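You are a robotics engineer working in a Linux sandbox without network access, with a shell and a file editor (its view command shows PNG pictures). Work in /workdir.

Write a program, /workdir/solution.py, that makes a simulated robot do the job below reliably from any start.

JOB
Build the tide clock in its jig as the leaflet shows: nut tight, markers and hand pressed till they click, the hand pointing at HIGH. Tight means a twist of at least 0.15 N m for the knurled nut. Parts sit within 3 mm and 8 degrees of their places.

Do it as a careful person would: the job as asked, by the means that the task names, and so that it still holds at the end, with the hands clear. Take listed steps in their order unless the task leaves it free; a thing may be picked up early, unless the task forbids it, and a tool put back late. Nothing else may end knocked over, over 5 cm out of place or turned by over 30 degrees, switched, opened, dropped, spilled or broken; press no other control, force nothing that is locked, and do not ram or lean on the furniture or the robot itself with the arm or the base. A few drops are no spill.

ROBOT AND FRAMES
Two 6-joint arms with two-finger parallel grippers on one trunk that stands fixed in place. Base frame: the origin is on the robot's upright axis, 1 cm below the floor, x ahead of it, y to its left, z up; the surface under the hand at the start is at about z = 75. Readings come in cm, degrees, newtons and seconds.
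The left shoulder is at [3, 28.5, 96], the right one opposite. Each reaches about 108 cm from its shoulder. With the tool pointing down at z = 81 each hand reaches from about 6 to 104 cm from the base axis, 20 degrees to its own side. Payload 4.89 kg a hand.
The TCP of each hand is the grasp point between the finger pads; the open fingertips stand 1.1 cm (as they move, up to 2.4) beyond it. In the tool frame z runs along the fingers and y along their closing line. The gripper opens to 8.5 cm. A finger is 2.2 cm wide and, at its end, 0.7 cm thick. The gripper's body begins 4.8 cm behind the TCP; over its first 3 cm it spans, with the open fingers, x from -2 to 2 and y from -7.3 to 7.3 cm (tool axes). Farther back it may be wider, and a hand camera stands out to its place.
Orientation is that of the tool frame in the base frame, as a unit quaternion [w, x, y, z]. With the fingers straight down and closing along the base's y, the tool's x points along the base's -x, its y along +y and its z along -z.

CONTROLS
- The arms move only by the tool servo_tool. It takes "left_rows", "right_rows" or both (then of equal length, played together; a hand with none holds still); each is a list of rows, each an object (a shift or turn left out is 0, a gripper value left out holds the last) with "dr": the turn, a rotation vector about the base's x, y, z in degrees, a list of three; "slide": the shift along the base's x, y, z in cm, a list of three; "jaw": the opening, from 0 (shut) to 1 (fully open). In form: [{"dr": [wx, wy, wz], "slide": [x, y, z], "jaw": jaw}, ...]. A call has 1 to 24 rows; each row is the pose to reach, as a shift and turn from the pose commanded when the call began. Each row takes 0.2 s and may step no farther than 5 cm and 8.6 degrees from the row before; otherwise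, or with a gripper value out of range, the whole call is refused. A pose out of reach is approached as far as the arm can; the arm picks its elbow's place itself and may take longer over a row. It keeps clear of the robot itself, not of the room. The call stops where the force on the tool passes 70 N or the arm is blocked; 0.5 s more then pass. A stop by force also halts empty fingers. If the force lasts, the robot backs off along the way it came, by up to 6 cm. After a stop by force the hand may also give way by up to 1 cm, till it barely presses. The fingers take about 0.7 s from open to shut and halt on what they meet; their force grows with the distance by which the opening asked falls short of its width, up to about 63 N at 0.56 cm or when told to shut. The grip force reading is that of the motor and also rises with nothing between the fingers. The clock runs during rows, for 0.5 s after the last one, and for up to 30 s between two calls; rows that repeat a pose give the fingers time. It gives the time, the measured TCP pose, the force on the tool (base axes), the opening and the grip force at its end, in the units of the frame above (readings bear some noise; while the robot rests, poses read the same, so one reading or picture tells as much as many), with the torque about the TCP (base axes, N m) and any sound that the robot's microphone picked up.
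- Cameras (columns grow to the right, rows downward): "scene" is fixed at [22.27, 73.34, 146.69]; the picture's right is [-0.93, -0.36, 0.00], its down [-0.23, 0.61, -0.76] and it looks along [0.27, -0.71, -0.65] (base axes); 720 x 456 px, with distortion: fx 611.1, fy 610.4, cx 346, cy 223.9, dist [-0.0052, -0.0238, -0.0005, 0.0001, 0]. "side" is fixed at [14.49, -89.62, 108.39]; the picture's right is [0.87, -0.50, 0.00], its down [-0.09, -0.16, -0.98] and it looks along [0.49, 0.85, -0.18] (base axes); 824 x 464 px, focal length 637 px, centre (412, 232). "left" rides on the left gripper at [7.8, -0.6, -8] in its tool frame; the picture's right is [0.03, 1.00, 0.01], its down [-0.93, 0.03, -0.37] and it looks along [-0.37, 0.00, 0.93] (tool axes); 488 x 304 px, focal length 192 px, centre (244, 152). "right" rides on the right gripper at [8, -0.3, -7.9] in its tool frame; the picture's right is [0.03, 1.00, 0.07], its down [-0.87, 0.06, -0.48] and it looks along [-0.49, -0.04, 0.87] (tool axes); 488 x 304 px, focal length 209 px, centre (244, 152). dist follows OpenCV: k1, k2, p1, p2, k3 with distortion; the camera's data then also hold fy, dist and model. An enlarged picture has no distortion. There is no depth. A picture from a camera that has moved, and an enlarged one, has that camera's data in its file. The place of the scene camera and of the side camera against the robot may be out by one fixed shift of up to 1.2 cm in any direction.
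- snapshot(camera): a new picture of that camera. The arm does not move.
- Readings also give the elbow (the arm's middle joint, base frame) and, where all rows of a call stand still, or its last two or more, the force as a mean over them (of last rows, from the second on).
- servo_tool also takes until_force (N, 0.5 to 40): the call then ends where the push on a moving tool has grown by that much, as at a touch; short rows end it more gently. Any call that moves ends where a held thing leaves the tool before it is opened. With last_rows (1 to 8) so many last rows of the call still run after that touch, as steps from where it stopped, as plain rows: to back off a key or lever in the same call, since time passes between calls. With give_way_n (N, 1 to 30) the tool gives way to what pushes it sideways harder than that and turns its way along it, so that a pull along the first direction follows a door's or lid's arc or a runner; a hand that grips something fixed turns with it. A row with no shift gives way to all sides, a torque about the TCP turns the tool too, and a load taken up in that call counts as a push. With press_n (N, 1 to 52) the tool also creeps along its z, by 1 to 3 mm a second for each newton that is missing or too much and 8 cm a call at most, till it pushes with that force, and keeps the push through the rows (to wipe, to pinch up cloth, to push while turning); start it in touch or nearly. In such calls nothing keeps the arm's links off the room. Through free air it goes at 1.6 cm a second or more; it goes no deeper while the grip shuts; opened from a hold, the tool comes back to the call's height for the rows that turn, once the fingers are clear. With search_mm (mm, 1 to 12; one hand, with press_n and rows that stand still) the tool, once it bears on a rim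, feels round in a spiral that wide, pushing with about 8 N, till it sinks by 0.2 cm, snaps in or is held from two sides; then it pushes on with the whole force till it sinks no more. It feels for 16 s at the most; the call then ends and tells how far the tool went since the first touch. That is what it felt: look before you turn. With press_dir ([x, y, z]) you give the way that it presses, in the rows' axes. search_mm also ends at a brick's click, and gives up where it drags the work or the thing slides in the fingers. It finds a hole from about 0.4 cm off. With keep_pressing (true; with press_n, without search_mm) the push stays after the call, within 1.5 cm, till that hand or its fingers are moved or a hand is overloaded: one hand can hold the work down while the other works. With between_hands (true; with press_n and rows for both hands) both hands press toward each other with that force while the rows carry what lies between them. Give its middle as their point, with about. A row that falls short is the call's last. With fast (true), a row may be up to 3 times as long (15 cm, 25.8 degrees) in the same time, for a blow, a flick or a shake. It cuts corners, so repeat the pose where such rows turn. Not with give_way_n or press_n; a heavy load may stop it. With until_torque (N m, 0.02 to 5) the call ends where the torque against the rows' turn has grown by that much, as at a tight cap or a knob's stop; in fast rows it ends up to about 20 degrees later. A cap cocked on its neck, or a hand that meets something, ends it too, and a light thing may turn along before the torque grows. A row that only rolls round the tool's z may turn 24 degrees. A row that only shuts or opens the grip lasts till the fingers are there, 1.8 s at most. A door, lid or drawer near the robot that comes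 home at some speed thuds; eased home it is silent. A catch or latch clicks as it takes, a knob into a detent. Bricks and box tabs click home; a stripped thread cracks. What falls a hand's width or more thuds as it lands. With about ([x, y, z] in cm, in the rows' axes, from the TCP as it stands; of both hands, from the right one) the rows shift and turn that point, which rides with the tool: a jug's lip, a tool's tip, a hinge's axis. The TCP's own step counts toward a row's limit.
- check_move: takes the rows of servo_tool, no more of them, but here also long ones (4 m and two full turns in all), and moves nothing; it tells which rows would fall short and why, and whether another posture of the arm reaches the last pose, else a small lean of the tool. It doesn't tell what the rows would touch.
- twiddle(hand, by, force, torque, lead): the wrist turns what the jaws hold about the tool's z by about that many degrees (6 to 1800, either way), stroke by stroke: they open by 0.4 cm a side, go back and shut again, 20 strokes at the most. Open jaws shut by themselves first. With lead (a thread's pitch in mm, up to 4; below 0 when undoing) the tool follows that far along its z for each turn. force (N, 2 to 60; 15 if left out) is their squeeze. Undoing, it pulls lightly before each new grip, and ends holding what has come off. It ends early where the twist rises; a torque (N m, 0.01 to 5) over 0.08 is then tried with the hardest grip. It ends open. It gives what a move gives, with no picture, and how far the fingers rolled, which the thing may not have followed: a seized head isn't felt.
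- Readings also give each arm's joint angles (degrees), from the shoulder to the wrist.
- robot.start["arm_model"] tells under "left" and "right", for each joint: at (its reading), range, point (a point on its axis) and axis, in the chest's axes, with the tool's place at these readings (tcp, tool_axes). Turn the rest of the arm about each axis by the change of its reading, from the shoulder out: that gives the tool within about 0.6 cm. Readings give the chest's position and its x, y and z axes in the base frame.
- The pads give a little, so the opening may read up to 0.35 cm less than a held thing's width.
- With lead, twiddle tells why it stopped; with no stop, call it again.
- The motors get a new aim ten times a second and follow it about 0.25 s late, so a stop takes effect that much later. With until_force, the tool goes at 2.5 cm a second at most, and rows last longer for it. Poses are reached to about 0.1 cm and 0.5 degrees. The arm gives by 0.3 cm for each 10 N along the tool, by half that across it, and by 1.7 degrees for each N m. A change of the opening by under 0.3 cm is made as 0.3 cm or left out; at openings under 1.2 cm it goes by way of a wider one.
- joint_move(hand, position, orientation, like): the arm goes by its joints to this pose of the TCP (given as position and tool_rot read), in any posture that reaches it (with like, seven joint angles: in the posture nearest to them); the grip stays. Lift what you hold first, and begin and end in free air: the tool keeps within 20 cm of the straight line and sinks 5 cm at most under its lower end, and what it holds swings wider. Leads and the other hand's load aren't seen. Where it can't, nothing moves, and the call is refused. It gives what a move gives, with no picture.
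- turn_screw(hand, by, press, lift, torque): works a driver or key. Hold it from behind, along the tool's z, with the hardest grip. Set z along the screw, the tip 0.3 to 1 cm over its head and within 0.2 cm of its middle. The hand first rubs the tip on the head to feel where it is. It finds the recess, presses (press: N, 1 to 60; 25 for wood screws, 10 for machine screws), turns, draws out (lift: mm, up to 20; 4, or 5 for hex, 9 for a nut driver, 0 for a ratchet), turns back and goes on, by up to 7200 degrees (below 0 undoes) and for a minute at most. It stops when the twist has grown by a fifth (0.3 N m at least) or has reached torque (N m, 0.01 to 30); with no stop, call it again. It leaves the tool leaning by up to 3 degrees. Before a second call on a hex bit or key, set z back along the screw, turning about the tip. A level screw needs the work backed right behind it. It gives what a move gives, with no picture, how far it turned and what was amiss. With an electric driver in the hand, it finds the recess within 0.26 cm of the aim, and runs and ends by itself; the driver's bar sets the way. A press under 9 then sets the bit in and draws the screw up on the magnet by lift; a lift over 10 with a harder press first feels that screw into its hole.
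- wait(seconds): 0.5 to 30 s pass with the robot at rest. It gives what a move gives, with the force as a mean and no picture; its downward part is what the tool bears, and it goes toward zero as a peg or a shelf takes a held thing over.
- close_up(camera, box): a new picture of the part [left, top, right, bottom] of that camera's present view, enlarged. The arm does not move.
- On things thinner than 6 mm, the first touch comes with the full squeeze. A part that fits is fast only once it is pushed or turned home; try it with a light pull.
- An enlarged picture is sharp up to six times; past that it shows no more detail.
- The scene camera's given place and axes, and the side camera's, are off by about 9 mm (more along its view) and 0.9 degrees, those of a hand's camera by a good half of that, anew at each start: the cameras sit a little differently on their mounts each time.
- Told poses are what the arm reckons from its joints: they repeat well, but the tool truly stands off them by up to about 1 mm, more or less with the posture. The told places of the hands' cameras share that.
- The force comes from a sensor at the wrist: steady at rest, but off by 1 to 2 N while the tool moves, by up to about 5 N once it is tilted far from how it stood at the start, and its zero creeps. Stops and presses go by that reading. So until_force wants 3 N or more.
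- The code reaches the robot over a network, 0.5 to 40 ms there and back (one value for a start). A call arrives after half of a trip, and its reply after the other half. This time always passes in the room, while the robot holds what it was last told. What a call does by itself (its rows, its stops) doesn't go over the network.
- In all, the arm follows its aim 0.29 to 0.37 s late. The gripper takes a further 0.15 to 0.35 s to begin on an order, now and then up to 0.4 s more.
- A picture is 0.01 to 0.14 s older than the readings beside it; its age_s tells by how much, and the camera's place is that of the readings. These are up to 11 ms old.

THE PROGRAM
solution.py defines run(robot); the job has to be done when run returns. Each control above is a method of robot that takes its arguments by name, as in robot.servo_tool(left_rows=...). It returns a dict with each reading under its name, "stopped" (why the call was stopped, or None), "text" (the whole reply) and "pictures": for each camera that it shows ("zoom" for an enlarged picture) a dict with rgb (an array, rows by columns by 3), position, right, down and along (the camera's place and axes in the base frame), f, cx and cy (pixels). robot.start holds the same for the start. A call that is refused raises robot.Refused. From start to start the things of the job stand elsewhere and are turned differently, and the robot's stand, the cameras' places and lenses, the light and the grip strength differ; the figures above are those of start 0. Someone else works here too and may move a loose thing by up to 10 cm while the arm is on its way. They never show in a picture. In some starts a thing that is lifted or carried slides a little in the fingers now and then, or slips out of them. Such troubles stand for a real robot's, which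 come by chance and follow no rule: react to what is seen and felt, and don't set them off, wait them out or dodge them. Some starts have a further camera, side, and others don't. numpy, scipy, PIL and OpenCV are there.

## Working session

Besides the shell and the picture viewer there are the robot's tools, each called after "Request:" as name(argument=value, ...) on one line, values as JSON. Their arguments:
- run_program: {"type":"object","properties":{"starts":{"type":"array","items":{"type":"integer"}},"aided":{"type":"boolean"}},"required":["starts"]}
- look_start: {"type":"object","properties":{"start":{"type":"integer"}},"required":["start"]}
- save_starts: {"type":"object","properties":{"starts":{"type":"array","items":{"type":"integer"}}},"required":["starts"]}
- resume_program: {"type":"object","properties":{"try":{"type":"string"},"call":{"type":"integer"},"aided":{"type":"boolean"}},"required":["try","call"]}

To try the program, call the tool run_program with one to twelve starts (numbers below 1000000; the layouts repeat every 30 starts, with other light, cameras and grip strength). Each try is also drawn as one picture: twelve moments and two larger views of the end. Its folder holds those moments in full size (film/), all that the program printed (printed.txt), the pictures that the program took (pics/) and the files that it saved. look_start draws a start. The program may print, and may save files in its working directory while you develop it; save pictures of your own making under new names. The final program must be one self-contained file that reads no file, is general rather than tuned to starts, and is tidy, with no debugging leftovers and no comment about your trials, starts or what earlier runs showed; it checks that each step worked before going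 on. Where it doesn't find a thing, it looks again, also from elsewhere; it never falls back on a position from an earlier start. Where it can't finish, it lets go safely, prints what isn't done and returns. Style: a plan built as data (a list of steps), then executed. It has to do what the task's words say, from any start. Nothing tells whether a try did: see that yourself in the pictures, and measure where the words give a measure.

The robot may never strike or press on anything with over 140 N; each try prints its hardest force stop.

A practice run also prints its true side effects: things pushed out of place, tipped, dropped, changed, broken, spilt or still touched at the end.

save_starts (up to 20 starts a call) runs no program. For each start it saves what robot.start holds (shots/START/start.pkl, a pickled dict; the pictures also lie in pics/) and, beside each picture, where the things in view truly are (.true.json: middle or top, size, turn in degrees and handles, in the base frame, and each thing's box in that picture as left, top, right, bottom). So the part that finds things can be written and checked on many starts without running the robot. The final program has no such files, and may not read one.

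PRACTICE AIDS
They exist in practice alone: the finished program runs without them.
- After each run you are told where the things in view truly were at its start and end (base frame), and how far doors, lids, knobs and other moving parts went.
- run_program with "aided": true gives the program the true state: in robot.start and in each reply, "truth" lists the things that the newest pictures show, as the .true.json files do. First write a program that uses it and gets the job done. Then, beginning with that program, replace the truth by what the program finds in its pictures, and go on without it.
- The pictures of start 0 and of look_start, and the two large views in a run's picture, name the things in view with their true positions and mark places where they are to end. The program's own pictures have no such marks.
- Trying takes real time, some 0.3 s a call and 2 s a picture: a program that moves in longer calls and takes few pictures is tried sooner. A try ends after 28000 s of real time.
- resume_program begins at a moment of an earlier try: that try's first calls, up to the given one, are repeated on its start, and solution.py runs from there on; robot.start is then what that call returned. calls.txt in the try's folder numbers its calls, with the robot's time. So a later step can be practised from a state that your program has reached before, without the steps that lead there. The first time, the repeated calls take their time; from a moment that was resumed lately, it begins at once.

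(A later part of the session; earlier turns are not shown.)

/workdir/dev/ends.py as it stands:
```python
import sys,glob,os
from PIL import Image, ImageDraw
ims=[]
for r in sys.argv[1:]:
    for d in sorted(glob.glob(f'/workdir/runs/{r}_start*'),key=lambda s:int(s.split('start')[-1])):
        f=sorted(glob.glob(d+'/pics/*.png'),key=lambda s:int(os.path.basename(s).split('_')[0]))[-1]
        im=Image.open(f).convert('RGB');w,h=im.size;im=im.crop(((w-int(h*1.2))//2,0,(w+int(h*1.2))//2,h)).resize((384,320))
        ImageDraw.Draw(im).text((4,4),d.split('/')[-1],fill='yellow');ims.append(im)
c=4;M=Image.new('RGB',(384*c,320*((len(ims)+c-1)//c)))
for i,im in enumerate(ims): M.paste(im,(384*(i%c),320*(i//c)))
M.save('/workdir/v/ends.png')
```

Request:
run_program(starts=[135,136,137,138,139,141,142,143,154,158])

```text
start 135: the program ran to its end; ended at 1281 s after 776 calls; force stops 0; side effects: none; picture: runs/067_start135/film.png
truly, at the start (base frame, cm): clock movement middle [28.5, 8.2, 76.2], turned 88.0 degrees; tide dial middle [46.7, 12.6, 78.5], turned -83.0 degrees; dial washer middle [39.6, -23.3, 75.3], turned 19.0 degrees; sea glass marker middle [46.1, -31.3, 75.6], turned -174.0 degrees; sea glass marker middle [45.6, -18.6, 74.5], turned -126.0 degrees; sea glass marker middle [62.9, -39.2, 74.6], turned -52.0 degrees; sea glass marker middle [29.6, -29.1, 74.6], turned -25.0 degrees; sea glass marker middle [55.2, -25.7, 75.6], turned 5.0 degrees; sea glass marker middle [60.5, -19.2, 74.6], turned -151.0 degrees; sea glass marker middle [50.4, -26.2, 75.6], turned 174.0 degrees; sea glass marker middle [61.8, -32.9, 74.6], turned 76.0 degrees; sea glass marker middle [53.0, -17.7, 74.9], turned -96.0 degrees; sea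 glass marker middle [50.9, -30.8, 75.6], turned -121.0 degrees; sea glass marker middle [45.7, -26.7, 75.6], turned 152.0 degrees; sea glass marker middle [46.0, -45.0, 74.6], turned -112.0 degrees; knurled nut middle [25.3, -21.6, 74.2], turned -122.0 degrees
truly, at the end (base frame, cm): clock movement middle [48.2, -4.2, 77.5], turned -91.0 degrees; tide dial middle [47.0, -4.2, 77.2], turned -91.0 degrees; dial washer middle [46.9, -4.2, 78.0], turned 31.0 degrees; sea glass marker middle [54.2, -4.4, 78.1], turned -115.0 degrees; sea glass marker middle [40.6, -7.6, 78.1], turned 169.0 degrees; sea glass marker middle [43.2, -10.4, 78.1], turned 26.0 degrees; sea glass marker middle [47.1, 3.0, 78.1], turned -124.0 degrees; sea glass marker middle [53.1, -8.0, 78.1], turned 49.0 degrees; sea glass marker middle [50.4, -10.5, 78.1], turned -23.0 degrees; sea glass marker middle [39.7, -4.0, 78.1], turned -158.0 degrees; sea glass marker middle [43.5, 2.2, 78.1], turned 166.0 degrees; sea glass marker middle [53.3, -0.7, 78.1], turned 149.0 degrees; sea glass marker middle [46.8, -11.4, 78.1], turned -62.0 degrees; sea glass marker middle [40.8, -0.4, 78.1], turned -165.0 degrees; sea glass marker middle [50.7, 2.0, 78.1], turned -61.0 degrees; knurled nut middle [46.9, -4.2, 78.6], turned -139.0 degrees
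set the movement into the jig: the movement is no longer where it was
The tide clock is built.

start 136: the program ran to its end; ended at 993 s after 639 calls; force stops 0; side effects: none; picture: runs/067_start136/film.png
truly, at the start (base frame, cm): clock movement middle [43.6, 8.3, 76.6], turned 168.0 degrees; tide dial middle [60.5, 28.6, 79.3], turned -62.0 degrees; dial washer middle [57.6, -5.9, 75.7], turned -178.0 degrees; sea glass marker middle [62.7, -6.5, 76.0], turned -129.0 degrees; sea glass marker middle [61.2, -14.8, 76.0], turned 170.0 degrees; sea glass marker middle [64.8, -19.7, 76.0], turned -161.0 degrees; sea glass marker middle [74.9, -28.9, 75.1], turned -44.0 degrees; sea glass marker middle [65.5, -15.5, 76.0], turned 16.0 degrees; sea glass marker middle [67.0, -7.2, 76.0], turned -119.0 degrees; sea glass marker middle [69.8, -16.3, 76.0], turned 95.0 degrees; sea glass marker middle [66.2, -11.4, 76.0], turned -59.0 degrees; sea glass marker middle [64.5, -1.5, 75.1], turned 56.0 degrees; sea glass marker middle [70.6, -12.2, 76.0], turned -12.0 degrees; sea glass marker middle [61.9, -10.6, 76.0], turned 72.0 degrees; sea glass marker middle [82.4, -23.4, 75.1], turned 98.0 degrees; knurled nut middle [42.5, -4.6, 74.7], turned -27.0 degrees
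truly, at the end (base frame, cm): clock movement middle [63.1, 10.9, 77.8], turned -85.0 degrees; tide dial middle [62.1, 10.8, 77.6], turned -84.0 degrees; dial washer middle [62.0, 10.8, 78.2], turned 166.0 degrees; sea glass marker middle [68.6, 11.5, 78.3], turned -123.0 degrees; sea glass marker middle [68.1, 8.1, 78.3], turned -154.0 degrees; sea glass marker middle [66.0, 5.4, 78.3], turned -155.0 degrees; sea glass marker middle [61.4, 17.4, 78.3], turned -147.0 degrees; sea glass marker middle [59.4, 4.7, 78.3], turned -8.0 degrees; sea glass marker middle [56.7, 6.9, 78.3], turned 157.0 degrees; sea glass marker middle [55.5, 10.1, 78.3], turned 116.0 degrees; sea glass marker middle [58.2, 16.1, 78.3], turned -38.0 degrees; sea glass marker middle [67.4, 14.7, 78.3], turned -70.0 degrees; sea glass marker middle [62.8, 4.2, 78.3], turned -20.0 degrees; sea glass marker middle [56.0, 13.5, 78.3], turned 123.0 degrees; sea glass marker middle [64.7, 16.8, 78.3], turned -99.0 degrees; knurled nut middle [62.0, 10.8, 78.8], turned -165.0 degrees
set the movement into the jig: the movement is no longer where it was
The tide clock is built.

start 137: the program ran to its end; ended at 1175 s after 733 calls; force stops 0; side effects: none; picture: runs/067_start137/film.png
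truly, at the start (base frame, cm): clock movement middle [35.7, 32.0, 75.8], turned -65.0 degrees; tide dial middle [52.9, 29.0, 78.3], turned 134.0 degrees; dial washer middle [48.0, -4.4, 74.9], turned -169.0 degrees; sea glass marker middle [57.6, -8.1, 75.2], turned -123.0 degrees; sea glass marker middle [40.8, 5.4, 74.3], turned 176.0 degrees; sea glass marker middle [58.8, -31.3, 74.3], turned 98.0 degrees; sea glass marker middle [41.5, -24.6, 74.3], turned -66.0 degrees; sea glass marker middle [57.5, -4.0, 75.2], turned 104.0 degrees; sea glass marker middle [67.2, -1.6, 74.3], turned 85.0 degrees; sea glass marker middle [47.8, -10.0, 74.7], turned 28.0 degrees; sea glass marker middle [69.2, -17.7, 74.3], turned -174.0 degrees; sea glass marker middle [57.6, -12.2, 75.2], turned 148.0 degrees; sea glass marker middle [70.4, -12.8, 74.3], turned 15.0 degrees; sea glass marker middle [53.3, -12.3, 75.2], turned 98.0 degrees; sea glass marker middle [65.8, -27.6, 74.3], turned 147.0 degrees; knurled nut middle [36.2, -5.3, 74.0], turned -133.0 degrees
truly, at the end (base frame, cm): clock movement middle [56.1, 11.8, 77.0], turned -87.0 degrees; tide dial middle [54.9, 11.8, 76.7], turned -87.0 degrees; dial washer middle [54.9, 11.8, 77.4], turned -163.0 degrees; sea glass marker middle [61.4, 12.2, 77.5], turned -150.0 degrees; sea glass marker middle [52.0, 6.0, 77.5], turned -131.0 degrees; sea glass marker middle [58.5, 6.4, 77.5], turned -116.0 degrees; sea glass marker middle [54.5, 18.3, 77.5], turned -147.0 degrees; sea glass marker middle [60.7, 8.9, 77.5], turned 138.0 degrees; sea glass marker middle [49.5, 8.3, 77.5], turned -41.0 degrees; sea glass marker middle [48.4, 11.5, 77.5], turned -57.0 degrees; sea glass marker middle [57.8, 17.6, 77.5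], turned -101.0 degrees; sea glass marker middle [51.3, 17.3, 77.5], turned 167.0 degrees; sea glass marker middle [55.3, 5.3, 77.5], turned -42.0 degrees; sea glass marker middle [49.1, 14.7, 77.5], turned 146.0 degrees; sea glass marker middle [60.3, 15.4, 77.5], turned -26.0 degrees; knurled nut middle [54.9, 11.8, 77.9], turned 45.0 degrees
The tide clock is built.

start 138: the program ran to its end; ended at 1076 s after 651 calls; force stops 0; side effects: none; picture: runs/067_start138/film.png
truly, at the start (base frame, cm): clock movement middle [44.5, 27.8, 76.1], turned 176.0 degrees; tide dial middle [61.8, 37.5, 78.5], turned 172.0 degrees; dial washer middle [57.3, -1.9, 75.2], turned -22.0 degrees; sea glass marker middle [66.7, -6.9, 75.4], turned 150.0 degrees; sea glass marker middle [61.7, -10.7, 75.4], turned 32.0 degrees; sea glass marker middle [66.5, -22.2, 74.5], turned 31.0 degrees; sea glass marker middle [57.2, -23.9, 74.5], turned 132.0 degrees; sea glass marker middle [79.4, -11.5, 74.5], turned 2.0 degrees; sea glass marker middle [62.2, -6.4, 75.4], turned -179.0 degrees; sea glass marker middle [67.2, -2.5, 75.4], turned 29.0 degrees; sea glass marker middle [66.2, -11.2, 75.4], turned 23.0 degrees; sea glass marker middle [68.5, 2.3, 74.5], turned 43.0 degrees; sea glass marker middle [71.2, -7.4, 75.4], turned -11.0 degrees; sea glass marker middle [45.7, 13.3, 74.5], turned 104.0 degrees; sea glass marker middle [73.3, -23.0, 74.5], turned 32.0 degrees; knurled nut middle [49.4, 3.9, 74.1], turned 87.0 degrees
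truly, at the end (base frame, cm): clock movement middle [62.9, 13.9, 77.3], turned -87.0 degrees; tide dial middle [61.7, 13.8, 77.0], turned -87.0 degrees; dial washer middle [61.7, 13.8, 77.7], turned -12.0 degrees; sea glass marker middle [68.5, 14.2, 77.8], turned 139.0 degrees; sea glass marker middle [67.8, 10.8, 77.8], turned 66.0 degrees; sea glass marker middle [56.0, 10.1, 77.8], turned -42.0 degrees; sea glass marker middle [61.3, 20.6, 77.8], turned 142.0 degrees; sea glass marker middle [58.7, 7.7, 77.8], turned -146.0 degrees; sea glass marker middle [65.5, 8.1, 77.8], turned -160.0 degrees; sea glass marker middle [54.9, 13.4, 77.8], turned 48.0 degrees; sea glass marker middle [55.6, 16.9, 77.8], turned 72.0 degrees; sea glass marker middle [58.0, 19.5, 77.8], turned -116.0 degrees; sea glass marker middle [62.1, 7.0, 77.8], turned 8.0 degrees; sea glass marker middle [67.4, 17.6, 77.8], turned 123.0 degrees; sea glass marker middle [64.8, 19.9, 77.8], turned 172.0 degrees; knurled nut middle [61.7, 13.8, 78.3], turned 124.0 degrees
The tide clock is built.

start 139: the program ran to its end; ended at 1047 s after 673 calls; force stops 0; side effects: none; picture: runs/067_start139/film.png
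truly, at the start (base frame, cm): clock movement middle [34.0, 22.7, 76.8], turned 72.0 degrees; tide dial middle [52.0, 22.7, 79.4], turned -176.0 degrees; dial washer middle [28.0, -18.0, 75.9], turned 1.0 degrees; sea glass marker middle [42.7, -17.1, 76.2], turned -5.0 degrees; sea glass marker middle [33.7, -26.2, 76.2], turned 172.0 degrees; sea glass marker middle [46.0, -38.2, 75.2], turned -80.0 degrees; sea glass marker middle [59.7, -36.8, 75.2], turned -4.0 degrees; sea glass marker middle [49.9, -15.4, 75.2], turned -94.0 degrees; sea glass marker middle [33.4, -17.4, 76.2], turned 146.0 degrees; sea glass marker middle [38.0, -17.2, 76.2], turned 12.0 degrees; sea glass marker middle [38.2, -21.6, 76.2], turned -28.0 degrees; sea glass marker middle [38.3, -26.0, 76.2], turned -175.0 degrees; sea glass marker middle [57.1, -11.8, 75.2], turned 59.0 degrees; sea glass marker middle [33.6, -21.8, 76.2], turned 35.0 degrees; sea glass marker middle [49.7, -27.9, 75.2], turned 6.0 degrees; knurled nut middle [29.4, -27.6, 75.2], turned -38.0 degrees
truly, at the end (base frame, cm): clock movement middle [47.0, 1.0, 78.0], turned -90.0 degrees; tide dial middle [45.8, 1.1, 77.8], turned -89.0 degrees; dial washer middle [45.8, 1.0, 78.5], turned 16.0 degrees; sea glass marker middle [52.8, 1.2, 78.6], turned 11.0 degrees; sea glass marker middle [49.4, -4.9, 78.6], turned 159.0 degrees; sea glass marker middle [42.5, -5.0, 78.6], turned 134.0 degrees; sea glass marker middle [45.7, 8.0, 78.6], turned 62.0 degrees; sea glass marker middle [39.9, -2.5, 78.6], turned -1.0 degrees; sea glass marker middle [51.9, -2.3, 78.6], turned 166.0 degrees; sea glass marker middle [38.9, 1.0, 78.6], turned -3.0 degrees; sea glass marker middle [42.3, 7.0, 78.6], turned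 -42.0 degrees; sea glass marker middle [49.2, 7.1, 78.6], turned -173.0 degrees; sea glass marker middle [45.9, -5.9, 78.6], turned 31.0 degrees; sea glass marker middle [39.8, 4.4, 78.6], turned 81.0 degrees; sea glass marker middle [51.8, 4.6, 78.6], turned 114.0 degrees; knurled nut middle [45.8, 1.0, 79.0], turned 166.0 degrees
set the movement into the jig: the movement slipped out of the fingers
set the movement into the jig: the movement slipped out of the fingers
The tide clock is built.

start 141: the program ran to its end; ended at 966 s after 606 calls; force stops 0; side effects: none; picture: runs/067_start141/film.png
truly, at the start (base frame, cm): clock movement middle [37.1, -6.9, 76.1], turned 25.0 degrees; tide dial middle [47.4, 26.5, 78.8], turned 52.0 degrees; dial washer middle [45.4, -18.1, 75.2], turned 25.0 degrees; sea glass marker middle [59.9, -19.5, 75.4], turned -176.0 degrees; sea glass marker middle [51.2, -21.0, 75.4], turned -112.0 degrees; sea glass marker middle [63.6, -34.4, 74.5], turned 127.0 degrees; sea glass marker middle [50.9, -34.6, 74.5], turned 131.0 degrees; sea glass marker middle [54.8, -16.0, 75.4], turned -80.0 degrees; sea glass marker middle [62.3, -10.1, 74.5], turned -92.0 degrees; sea glass marker middle [55.6, -20.2, 75.4], turned 38.0 degrees; sea glass marker middle [50.5, -16.8, 75.4], turned -143.0 degrees; sea glass marker middle [56.3, -24.4, 75.4], turned -116.0 degrees; sea glass marker middle [60.7, -23.6, 75.4], turned 124.0 degrees; sea glass marker middle [46.1, -26.5, 74.9], turned 68.0 degrees; sea glass marker middle [55.8, -35.0, 74.5], turned 125.0 degrees; knurled nut middle [37.2, -21.5, 74.2], turned -137.0 degrees
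truly, at the end (base frame, cm): clock movement middle [53.4, 1.5, 77.2], turned -89.0 degrees; tide dial middle [52.2, 1.5, 77.0], turned -89.0 degrees; dial washer middle [52.3, 1.5, 77.7], turned 39.0 degrees; sea glass marker middle [58.9, 1.7, 77.8], turned -114.0 degrees; sea glass marker middle [58.1, -1.7, 77.8], turned -110.0 degrees; sea glass marker middle [49.0, -4.3, 77.8], turned -52.0 degrees; sea glass marker middle [52.1, 8.2, 77.8], turned 92.0 degrees; sea glass marker middle [55.7, -4.2, 77.8], turned -63.0 degrees; sea glass marker middle [46.5, -1.9, 77.8], turned 61.0 degrees; sea glass marker middle [45.6, 1.4, 77.8], turned 10.0 degrees; sea glass marker middle [46.4, 4.7, 77.8], turned -97.0 degrees; sea glass marker middle [48.8, 7.2, 77.8], turned -85.0 degrees; sea glass marker middle [52.4, -5.1, 77.8], turned 156.0 degrees; sea glass marker middle [57.9, 5.0, 77.8], turned -3.0 degrees; sea glass marker middle [55.4, 7.4, 77.8], turned -14.0 degrees; knurled nut middle [52.3, 1.5, 78.2], turned -149.0 degrees
The tide clock is built.

start 142: the program ran to its end; ended at 1113 s after 683 calls; force stops 0; side effects: none; picture: runs/067_start142/film.png
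truly, at the start (base frame, cm): clock movement middle [40.7, 14.0, 77.3], turned 151.0 degrees; tide dial middle [57.8, 19.1, 79.7], turned -9.0 degrees; dial washer middle [41.3, -29.3, 76.3], turned -20.0 degrees; sea glass marker middle [47.0, -28.0, 76.6], turned 140.0 degrees; sea glass marker middle [48.4, -37.4, 76.6], turned -152.0 degrees; sea glass marker middle [65.2, -47.9, 75.6], turned -34.0 degrees; sea glass marker middle [35.6, -47.3, 75.6], turned -80.0 degrees; sea glass marker middle [64.7, -34.9, 75.6], turned -42.0 degrees; sea glass marker middle [54.9, -22.3, 76.0], turned -112.0 degrees; sea glass marker middle [43.5, -34.3, 76.0], turned -65.0 degrees; sea glass marker middle [57.5, -31.2, 76.6], turned 151.0 degrees; sea glass marker middle [62.3, -24.5, 75.6], turned 126.0 degrees; sea glass marker middle [52.6, -31.9, 76.6], turned -97.0 degrees; sea glass marker middle [53.3, -36.6, 76.6], turned -157.0 degrees; sea glass marker middle [47.0, -51.7, 75.6], turned 156.0 degrees; knurled nut middle [42.0, -38.9, 75.6], turned -45.0 degrees
truly, at the end (base frame, cm): clock movement middle [53.4, -8.9, 78.6], turned -95.0 degrees; tide dial middle [52.1, -8.8, 78.4], turned -94.0 degrees; dial washer middle [52.1, -8.8, 79.1], turned 6.0 degrees; sea glass marker middle [59.6, -9.3, 79.2], turned 165.0 degrees; sea glass marker middle [58.3, -13.0, 79.2], turned -96.0 degrees; sea glass marker middle [48.0, -14.9, 79.2], turned -154.0 degrees; sea glass marker middle [52.7, -1.4, 79.2], turned 44.0 degrees; sea glass marker middle [45.4, -12.0, 79.2], turned 98.0 degrees; sea glass marker middle [55.4, -15.5, 79.2], turned -41.0 degrees; sea glass marker middle [44.7, -8.2, 79.2], turned 66.0 degrees; sea glass marker middle [48.9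, -2.1, 79.2], turned 177.0 degrees; sea glass marker middle [58.8, -5.6, 79.2], turned 87.0 degrees; sea glass marker middle [51.6, -16.2, 79.2], turned -56.0 degrees; sea glass marker middle [46.0, -4.6, 79.2], turned -100.0 degrees; sea glass marker middle [56.3, -2.6, 79.2], turned 146.0 degrees; knurled nut middle [52.1, -8.8, 79.7], turned -114.0 degrees
The tide clock is built.

start 143: the program ran to its end; ended at 1028 s after 676 calls; force stops 0; side effects: none; picture: runs/067_start143/film.png
truly, at the start (base frame, cm): clock movement middle [36.4, 11.2, 77.3], turned -82.0 degrees; tide dial middle [41.2, 45.3, 80.0], turned -60.0 degrees; dial washer middle [46.7, -0.7, 76.4], turned 24.0 degrees; sea glass marker middle [57.2, -7.3, 76.6], turned -172.0 degrees; sea glass marker middle [56.7, -3.2, 76.6], turned -13.0 degrees; sea glass marker middle [51.8, -20.7, 75.7], turned -99.0 degrees; sea glass marker middle [52.1, -16.2, 75.7], turned 9.0 degrees; sea glass marker middle [68.3, -9.0, 75.7], turned 11.0 degrees; sea glass marker middle [57.4, 6.5, 75.7], turned -114.0 degrees; sea glass marker middle [62.1, -10.9, 76.6], turned 22.0 degrees; sea glass marker middle [52.3, -3.8, 76.6], turned -107.0 degrees; sea glass marker middle [63.7, 10.2, 75.7], turned 124.0 degrees; sea glass marker middle [61.0, -2.6, 76.6], turned -111.0 degrees; sea glass marker middle [49.9, 5.8, 75.7], turned 140.0 degrees; sea glass marker middle [52.9, -7.9, 76.6], turned 20.0 degrees; knurled nut middle [33.7, -5.0, 75.4], turned -1.0 degrees
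truly, at the end (base frame, cm): clock movement middle [51.2, 17.7, 78.4], turned -84.0 degrees; tide dial middle [50.1, 17.6, 78.2], turned -84.0 degrees; dial washer middle [50.1, 17.6, 78.8], turned 44.0 degrees; sea glass marker middle [56.6, 18.3, 78.9], turned 179.0 degrees; sea glass marker middle [56.1, 14.9, 78.9], turned 23.0 degrees; sea glass marker middle [54.0, 12.2, 78.9], turned -158.0 degrees; sea glass marker middle [49.4, 24.1, 78.9], turned -77.0 degrees; sea glass marker middle [47.4, 11.5, 78.9], turned 126.0 degrees; sea glass marker middle [44.8, 13.7, 78.9], turned 76.0 degrees; sea glass marker middle [43.5, 16.9, 78.9], turned 59.0 degrees; sea glass marker middle [44.1, 20.2, 78.9], turned -100.0 degrees; sea glass marker middle [52.7, 23.6, 78.9], turned -77.0 degrees; sea glass marker middle [50.8, 11.0, 78.9], turned -103.0 degrees; sea glass marker middle [55.4, 21.4, 78.9], turned 155.0 degrees; sea glass marker middle [46.2, 22.9, 78.9], turned 26.0 degrees; knurled nut middle [50.1, 17.6, 79.4], turned -62.0 degrees
The tide clock is built.

start 154: the program ran to its end; ended at 1089 s after 681 calls; force stops 0; side effects: none; picture: runs/067_start154/film.png
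truly, at the start (base frame, cm): clock movement middle [46.4, -4.8, 76.6], turned -8.0 degrees; tide dial middle [60.8, 14.9, 79.1], turned -41.0 degrees; dial washer middle [56.0, -22.7, 75.7], turned 17.0 degrees; sea glass marker middle [68.8, -32.0, 75.9], turned 138.0 degrees; sea glass marker middle [70.8, -22.5, 75.9], turned -167.0 degrees; sea glass marker middle [84.4, -28.0, 75.0], turned 82.0 degrees; sea glass marker middle [62.1, -43.4, 75.0], turned 36.0 degrees; sea glass marker middle [62.1, -25.0, 75.9], turned 42.0 degrees; sea glass marker middle [67.6, -27.8, 75.9], turned -10.0 degrees; sea glass marker middle [66.5, -23.7, 75.9], turned 158.0 degrees; sea glass marker middle [72.0, -26.6, 75.9], turned 77.0 degrees; sea glass marker middle [65.5, -12.1, 75.0], turned -83.0 degrees; sea glass marker middle [61.0, -20.8, 75.9], turned 165.0 degrees; sea glass marker middle [58.3, -32.3, 75.4], turned 48.0 degrees; sea glass marker middle [69.6, -18.4, 75.9], turned 152.0 degrees; knurled nut middle [47.6, -24.1, 74.6], turned 17.0 degrees
truly, at the end (base frame, cm): clock movement middle [61.8, -0.3, 77.7], turned -87.0 degrees; tide dial middle [60.7, -0.3, 77.5], turned -87.0 degrees; dial washer middle [60.7, -0.4, 78.2], turned 49.0 degrees; sea glass marker middle [67.4, 0.1, 78.3], turned -175.0 degrees; sea glass marker middle [57.7, -6.4, 78.3], turned -132.0 degrees; sea glass marker middle [55.0, -4.1, 78.3], turned 4.0 degrees; sea glass marker middle [60.3, 6.4, 78.3], turned -27.0 degrees; sea glass marker middle [66.7, -3.4, 78.3], turned 107.0 degrees; sea glass marker middle [64.4, -6.0, 78.3], turned 24.0 degrees; sea glass marker middle [53.9, -0.7, 78.3], turned -138.0 degrees; sea glass marker middle [57.0, 5.3, 78.3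], turned 110.0 degrees; sea glass marker middle [63.7, 5.7, 78.3], turned -82.0 degrees; sea glass marker middle [61.1, -7.1, 78.3], turned -146.0 degrees; sea glass marker middle [66.3, 3.4, 78.3], turned -45.0 degrees; sea glass marker middle [54.6, 2.7, 78.3], turned -160.0 degrees; knurled nut middle [60.7, -0.4, 78.7], turned -89.0 degrees
The tide clock is built.

start 158: the program ran to its end; ended at 1087 s after 693 calls; force stops 0; side effects: none; picture: runs/067_start158/film.png
truly, at the start (base frame, cm): clock movement middle [37.4, 5.8, 75.8], turned 124.0 degrees; tide dial middle [53.6, 13.6, 78.4], turned -90.0 degrees; dial washer middle [45.7, -24.1, 74.8], turned -11.0 degrees; sea glass marker middle [56.3, -27.7, 75.1], turned -58.0 degrees; sea glass marker middle [51.6, -28.0, 75.1], turned -80.0 degrees; sea glass marker middle [52.1, -37.1, 75.1], turned 55.0 degrees; sea glass marker middle [56.9, -36.9, 75.1], turned -149.0 degrees; sea glass marker middle [73.6, -34.2, 74.2], turned -160.0 degrees; sea glass marker middle [56.1, -23.1, 75.1], turned 7.0 degrees; sea glass marker middle [56.6, -32.3, 75.1], turned 163.0 degrees; sea glass marker middle [51.8, -32.6, 75.1], turned 46.0 degrees; sea glass marker middle [63.8, -19.0, 74.2], turned 150.0 degrees; sea glass marker middle [68.8, -32.3, 74.2], turned 149.0 degrees; sea glass marker middle [45.5, -17.7, 74.4], turned -98.0 degrees; sea glass marker middle [69.7, -40.1, 74.2], turned 6.0 degrees; knurled nut middle [46.6, -27.4, 74.2], turned 49.0 degrees
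truly, at the end (base frame, cm): clock movement middle [55.8, -6.1, 77.1], turned -92.0 degrees; tide dial middle [54.5, -6.0, 76.8], turned -92.0 degrees; dial washer middle [54.5, -6.0, 77.5], turned 46.0 degrees; sea glass marker middle [61.7, -6.2, 77.6], turned 0.0 degrees; sea glass marker middle [60.6, -9.8, 77.6], turned 24.0 degrees; sea glass marker middle [57.9, -12.3, 77.6], turned 129.0 degrees; sea glass marker middle [54.3, -13.2, 77.6], turned -105.0 degrees; sea glass marker middle [48.2, -9.4, 77.6], turned 164.0 degrees; sea glass marker middle [50.7, -12.1, 77.6], turned 21.0 degrees; sea glass marker middle [47.3, -5.8, 77.6], turned -167.0 degrees; sea glass marker middle [48.4, -2.2, 77.6], turned 89.0 degrees; sea glass marker middle [51.1, 0.3, 77.6], turned -157.0 degrees; sea glass marker middle [54.7, 1.2, 77.6], turned 163.0 degrees; sea glass marker middle [58.3, 0.1, 77.6], turned -109.0 degrees; sea glass marker middle [60.8, -2.6, 77.6], turned -69.0 degrees; knurled nut middle [54.5, -6.0, 78.1], turned -153.0 degrees
The tide clock is built.
```

```bash
cd /workdir && cp solution.py dev/solution_067.py && cp -r src src_bak067 && cat dev/leafs.py; python dev/ends.py 067; python dev/leafs.py 067
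```

```text
import sys,glob
from PIL import Image,ImageDraw
runs=sorted(glob.glob(f'runs/{sys.argv[1]}_start*'))
W,H=488,304
im=Image.new('RGB',(W*3,H*((len(runs)+2)//3)))
for i,r in enumerate(runs):
    z=sorted(glob.glob(r+'/pics/*zoom.png'),key=lambda p:int(p.split('/')[-1].split('_')[0]))
    k=int(sys.argv[2]) if len(sys.argv)>2 else 11
    p=Image.open(z[k]).convert('RGB').resize((W,H))
    ImageDraw.Draw(p).text((3,3),r.split('/')[-1]+' '+z[k].split('/')[-1],fill='red')
    im.paste(p,(W*(i%3),H*(i//3)))
im.save('v/leafs.png')
```

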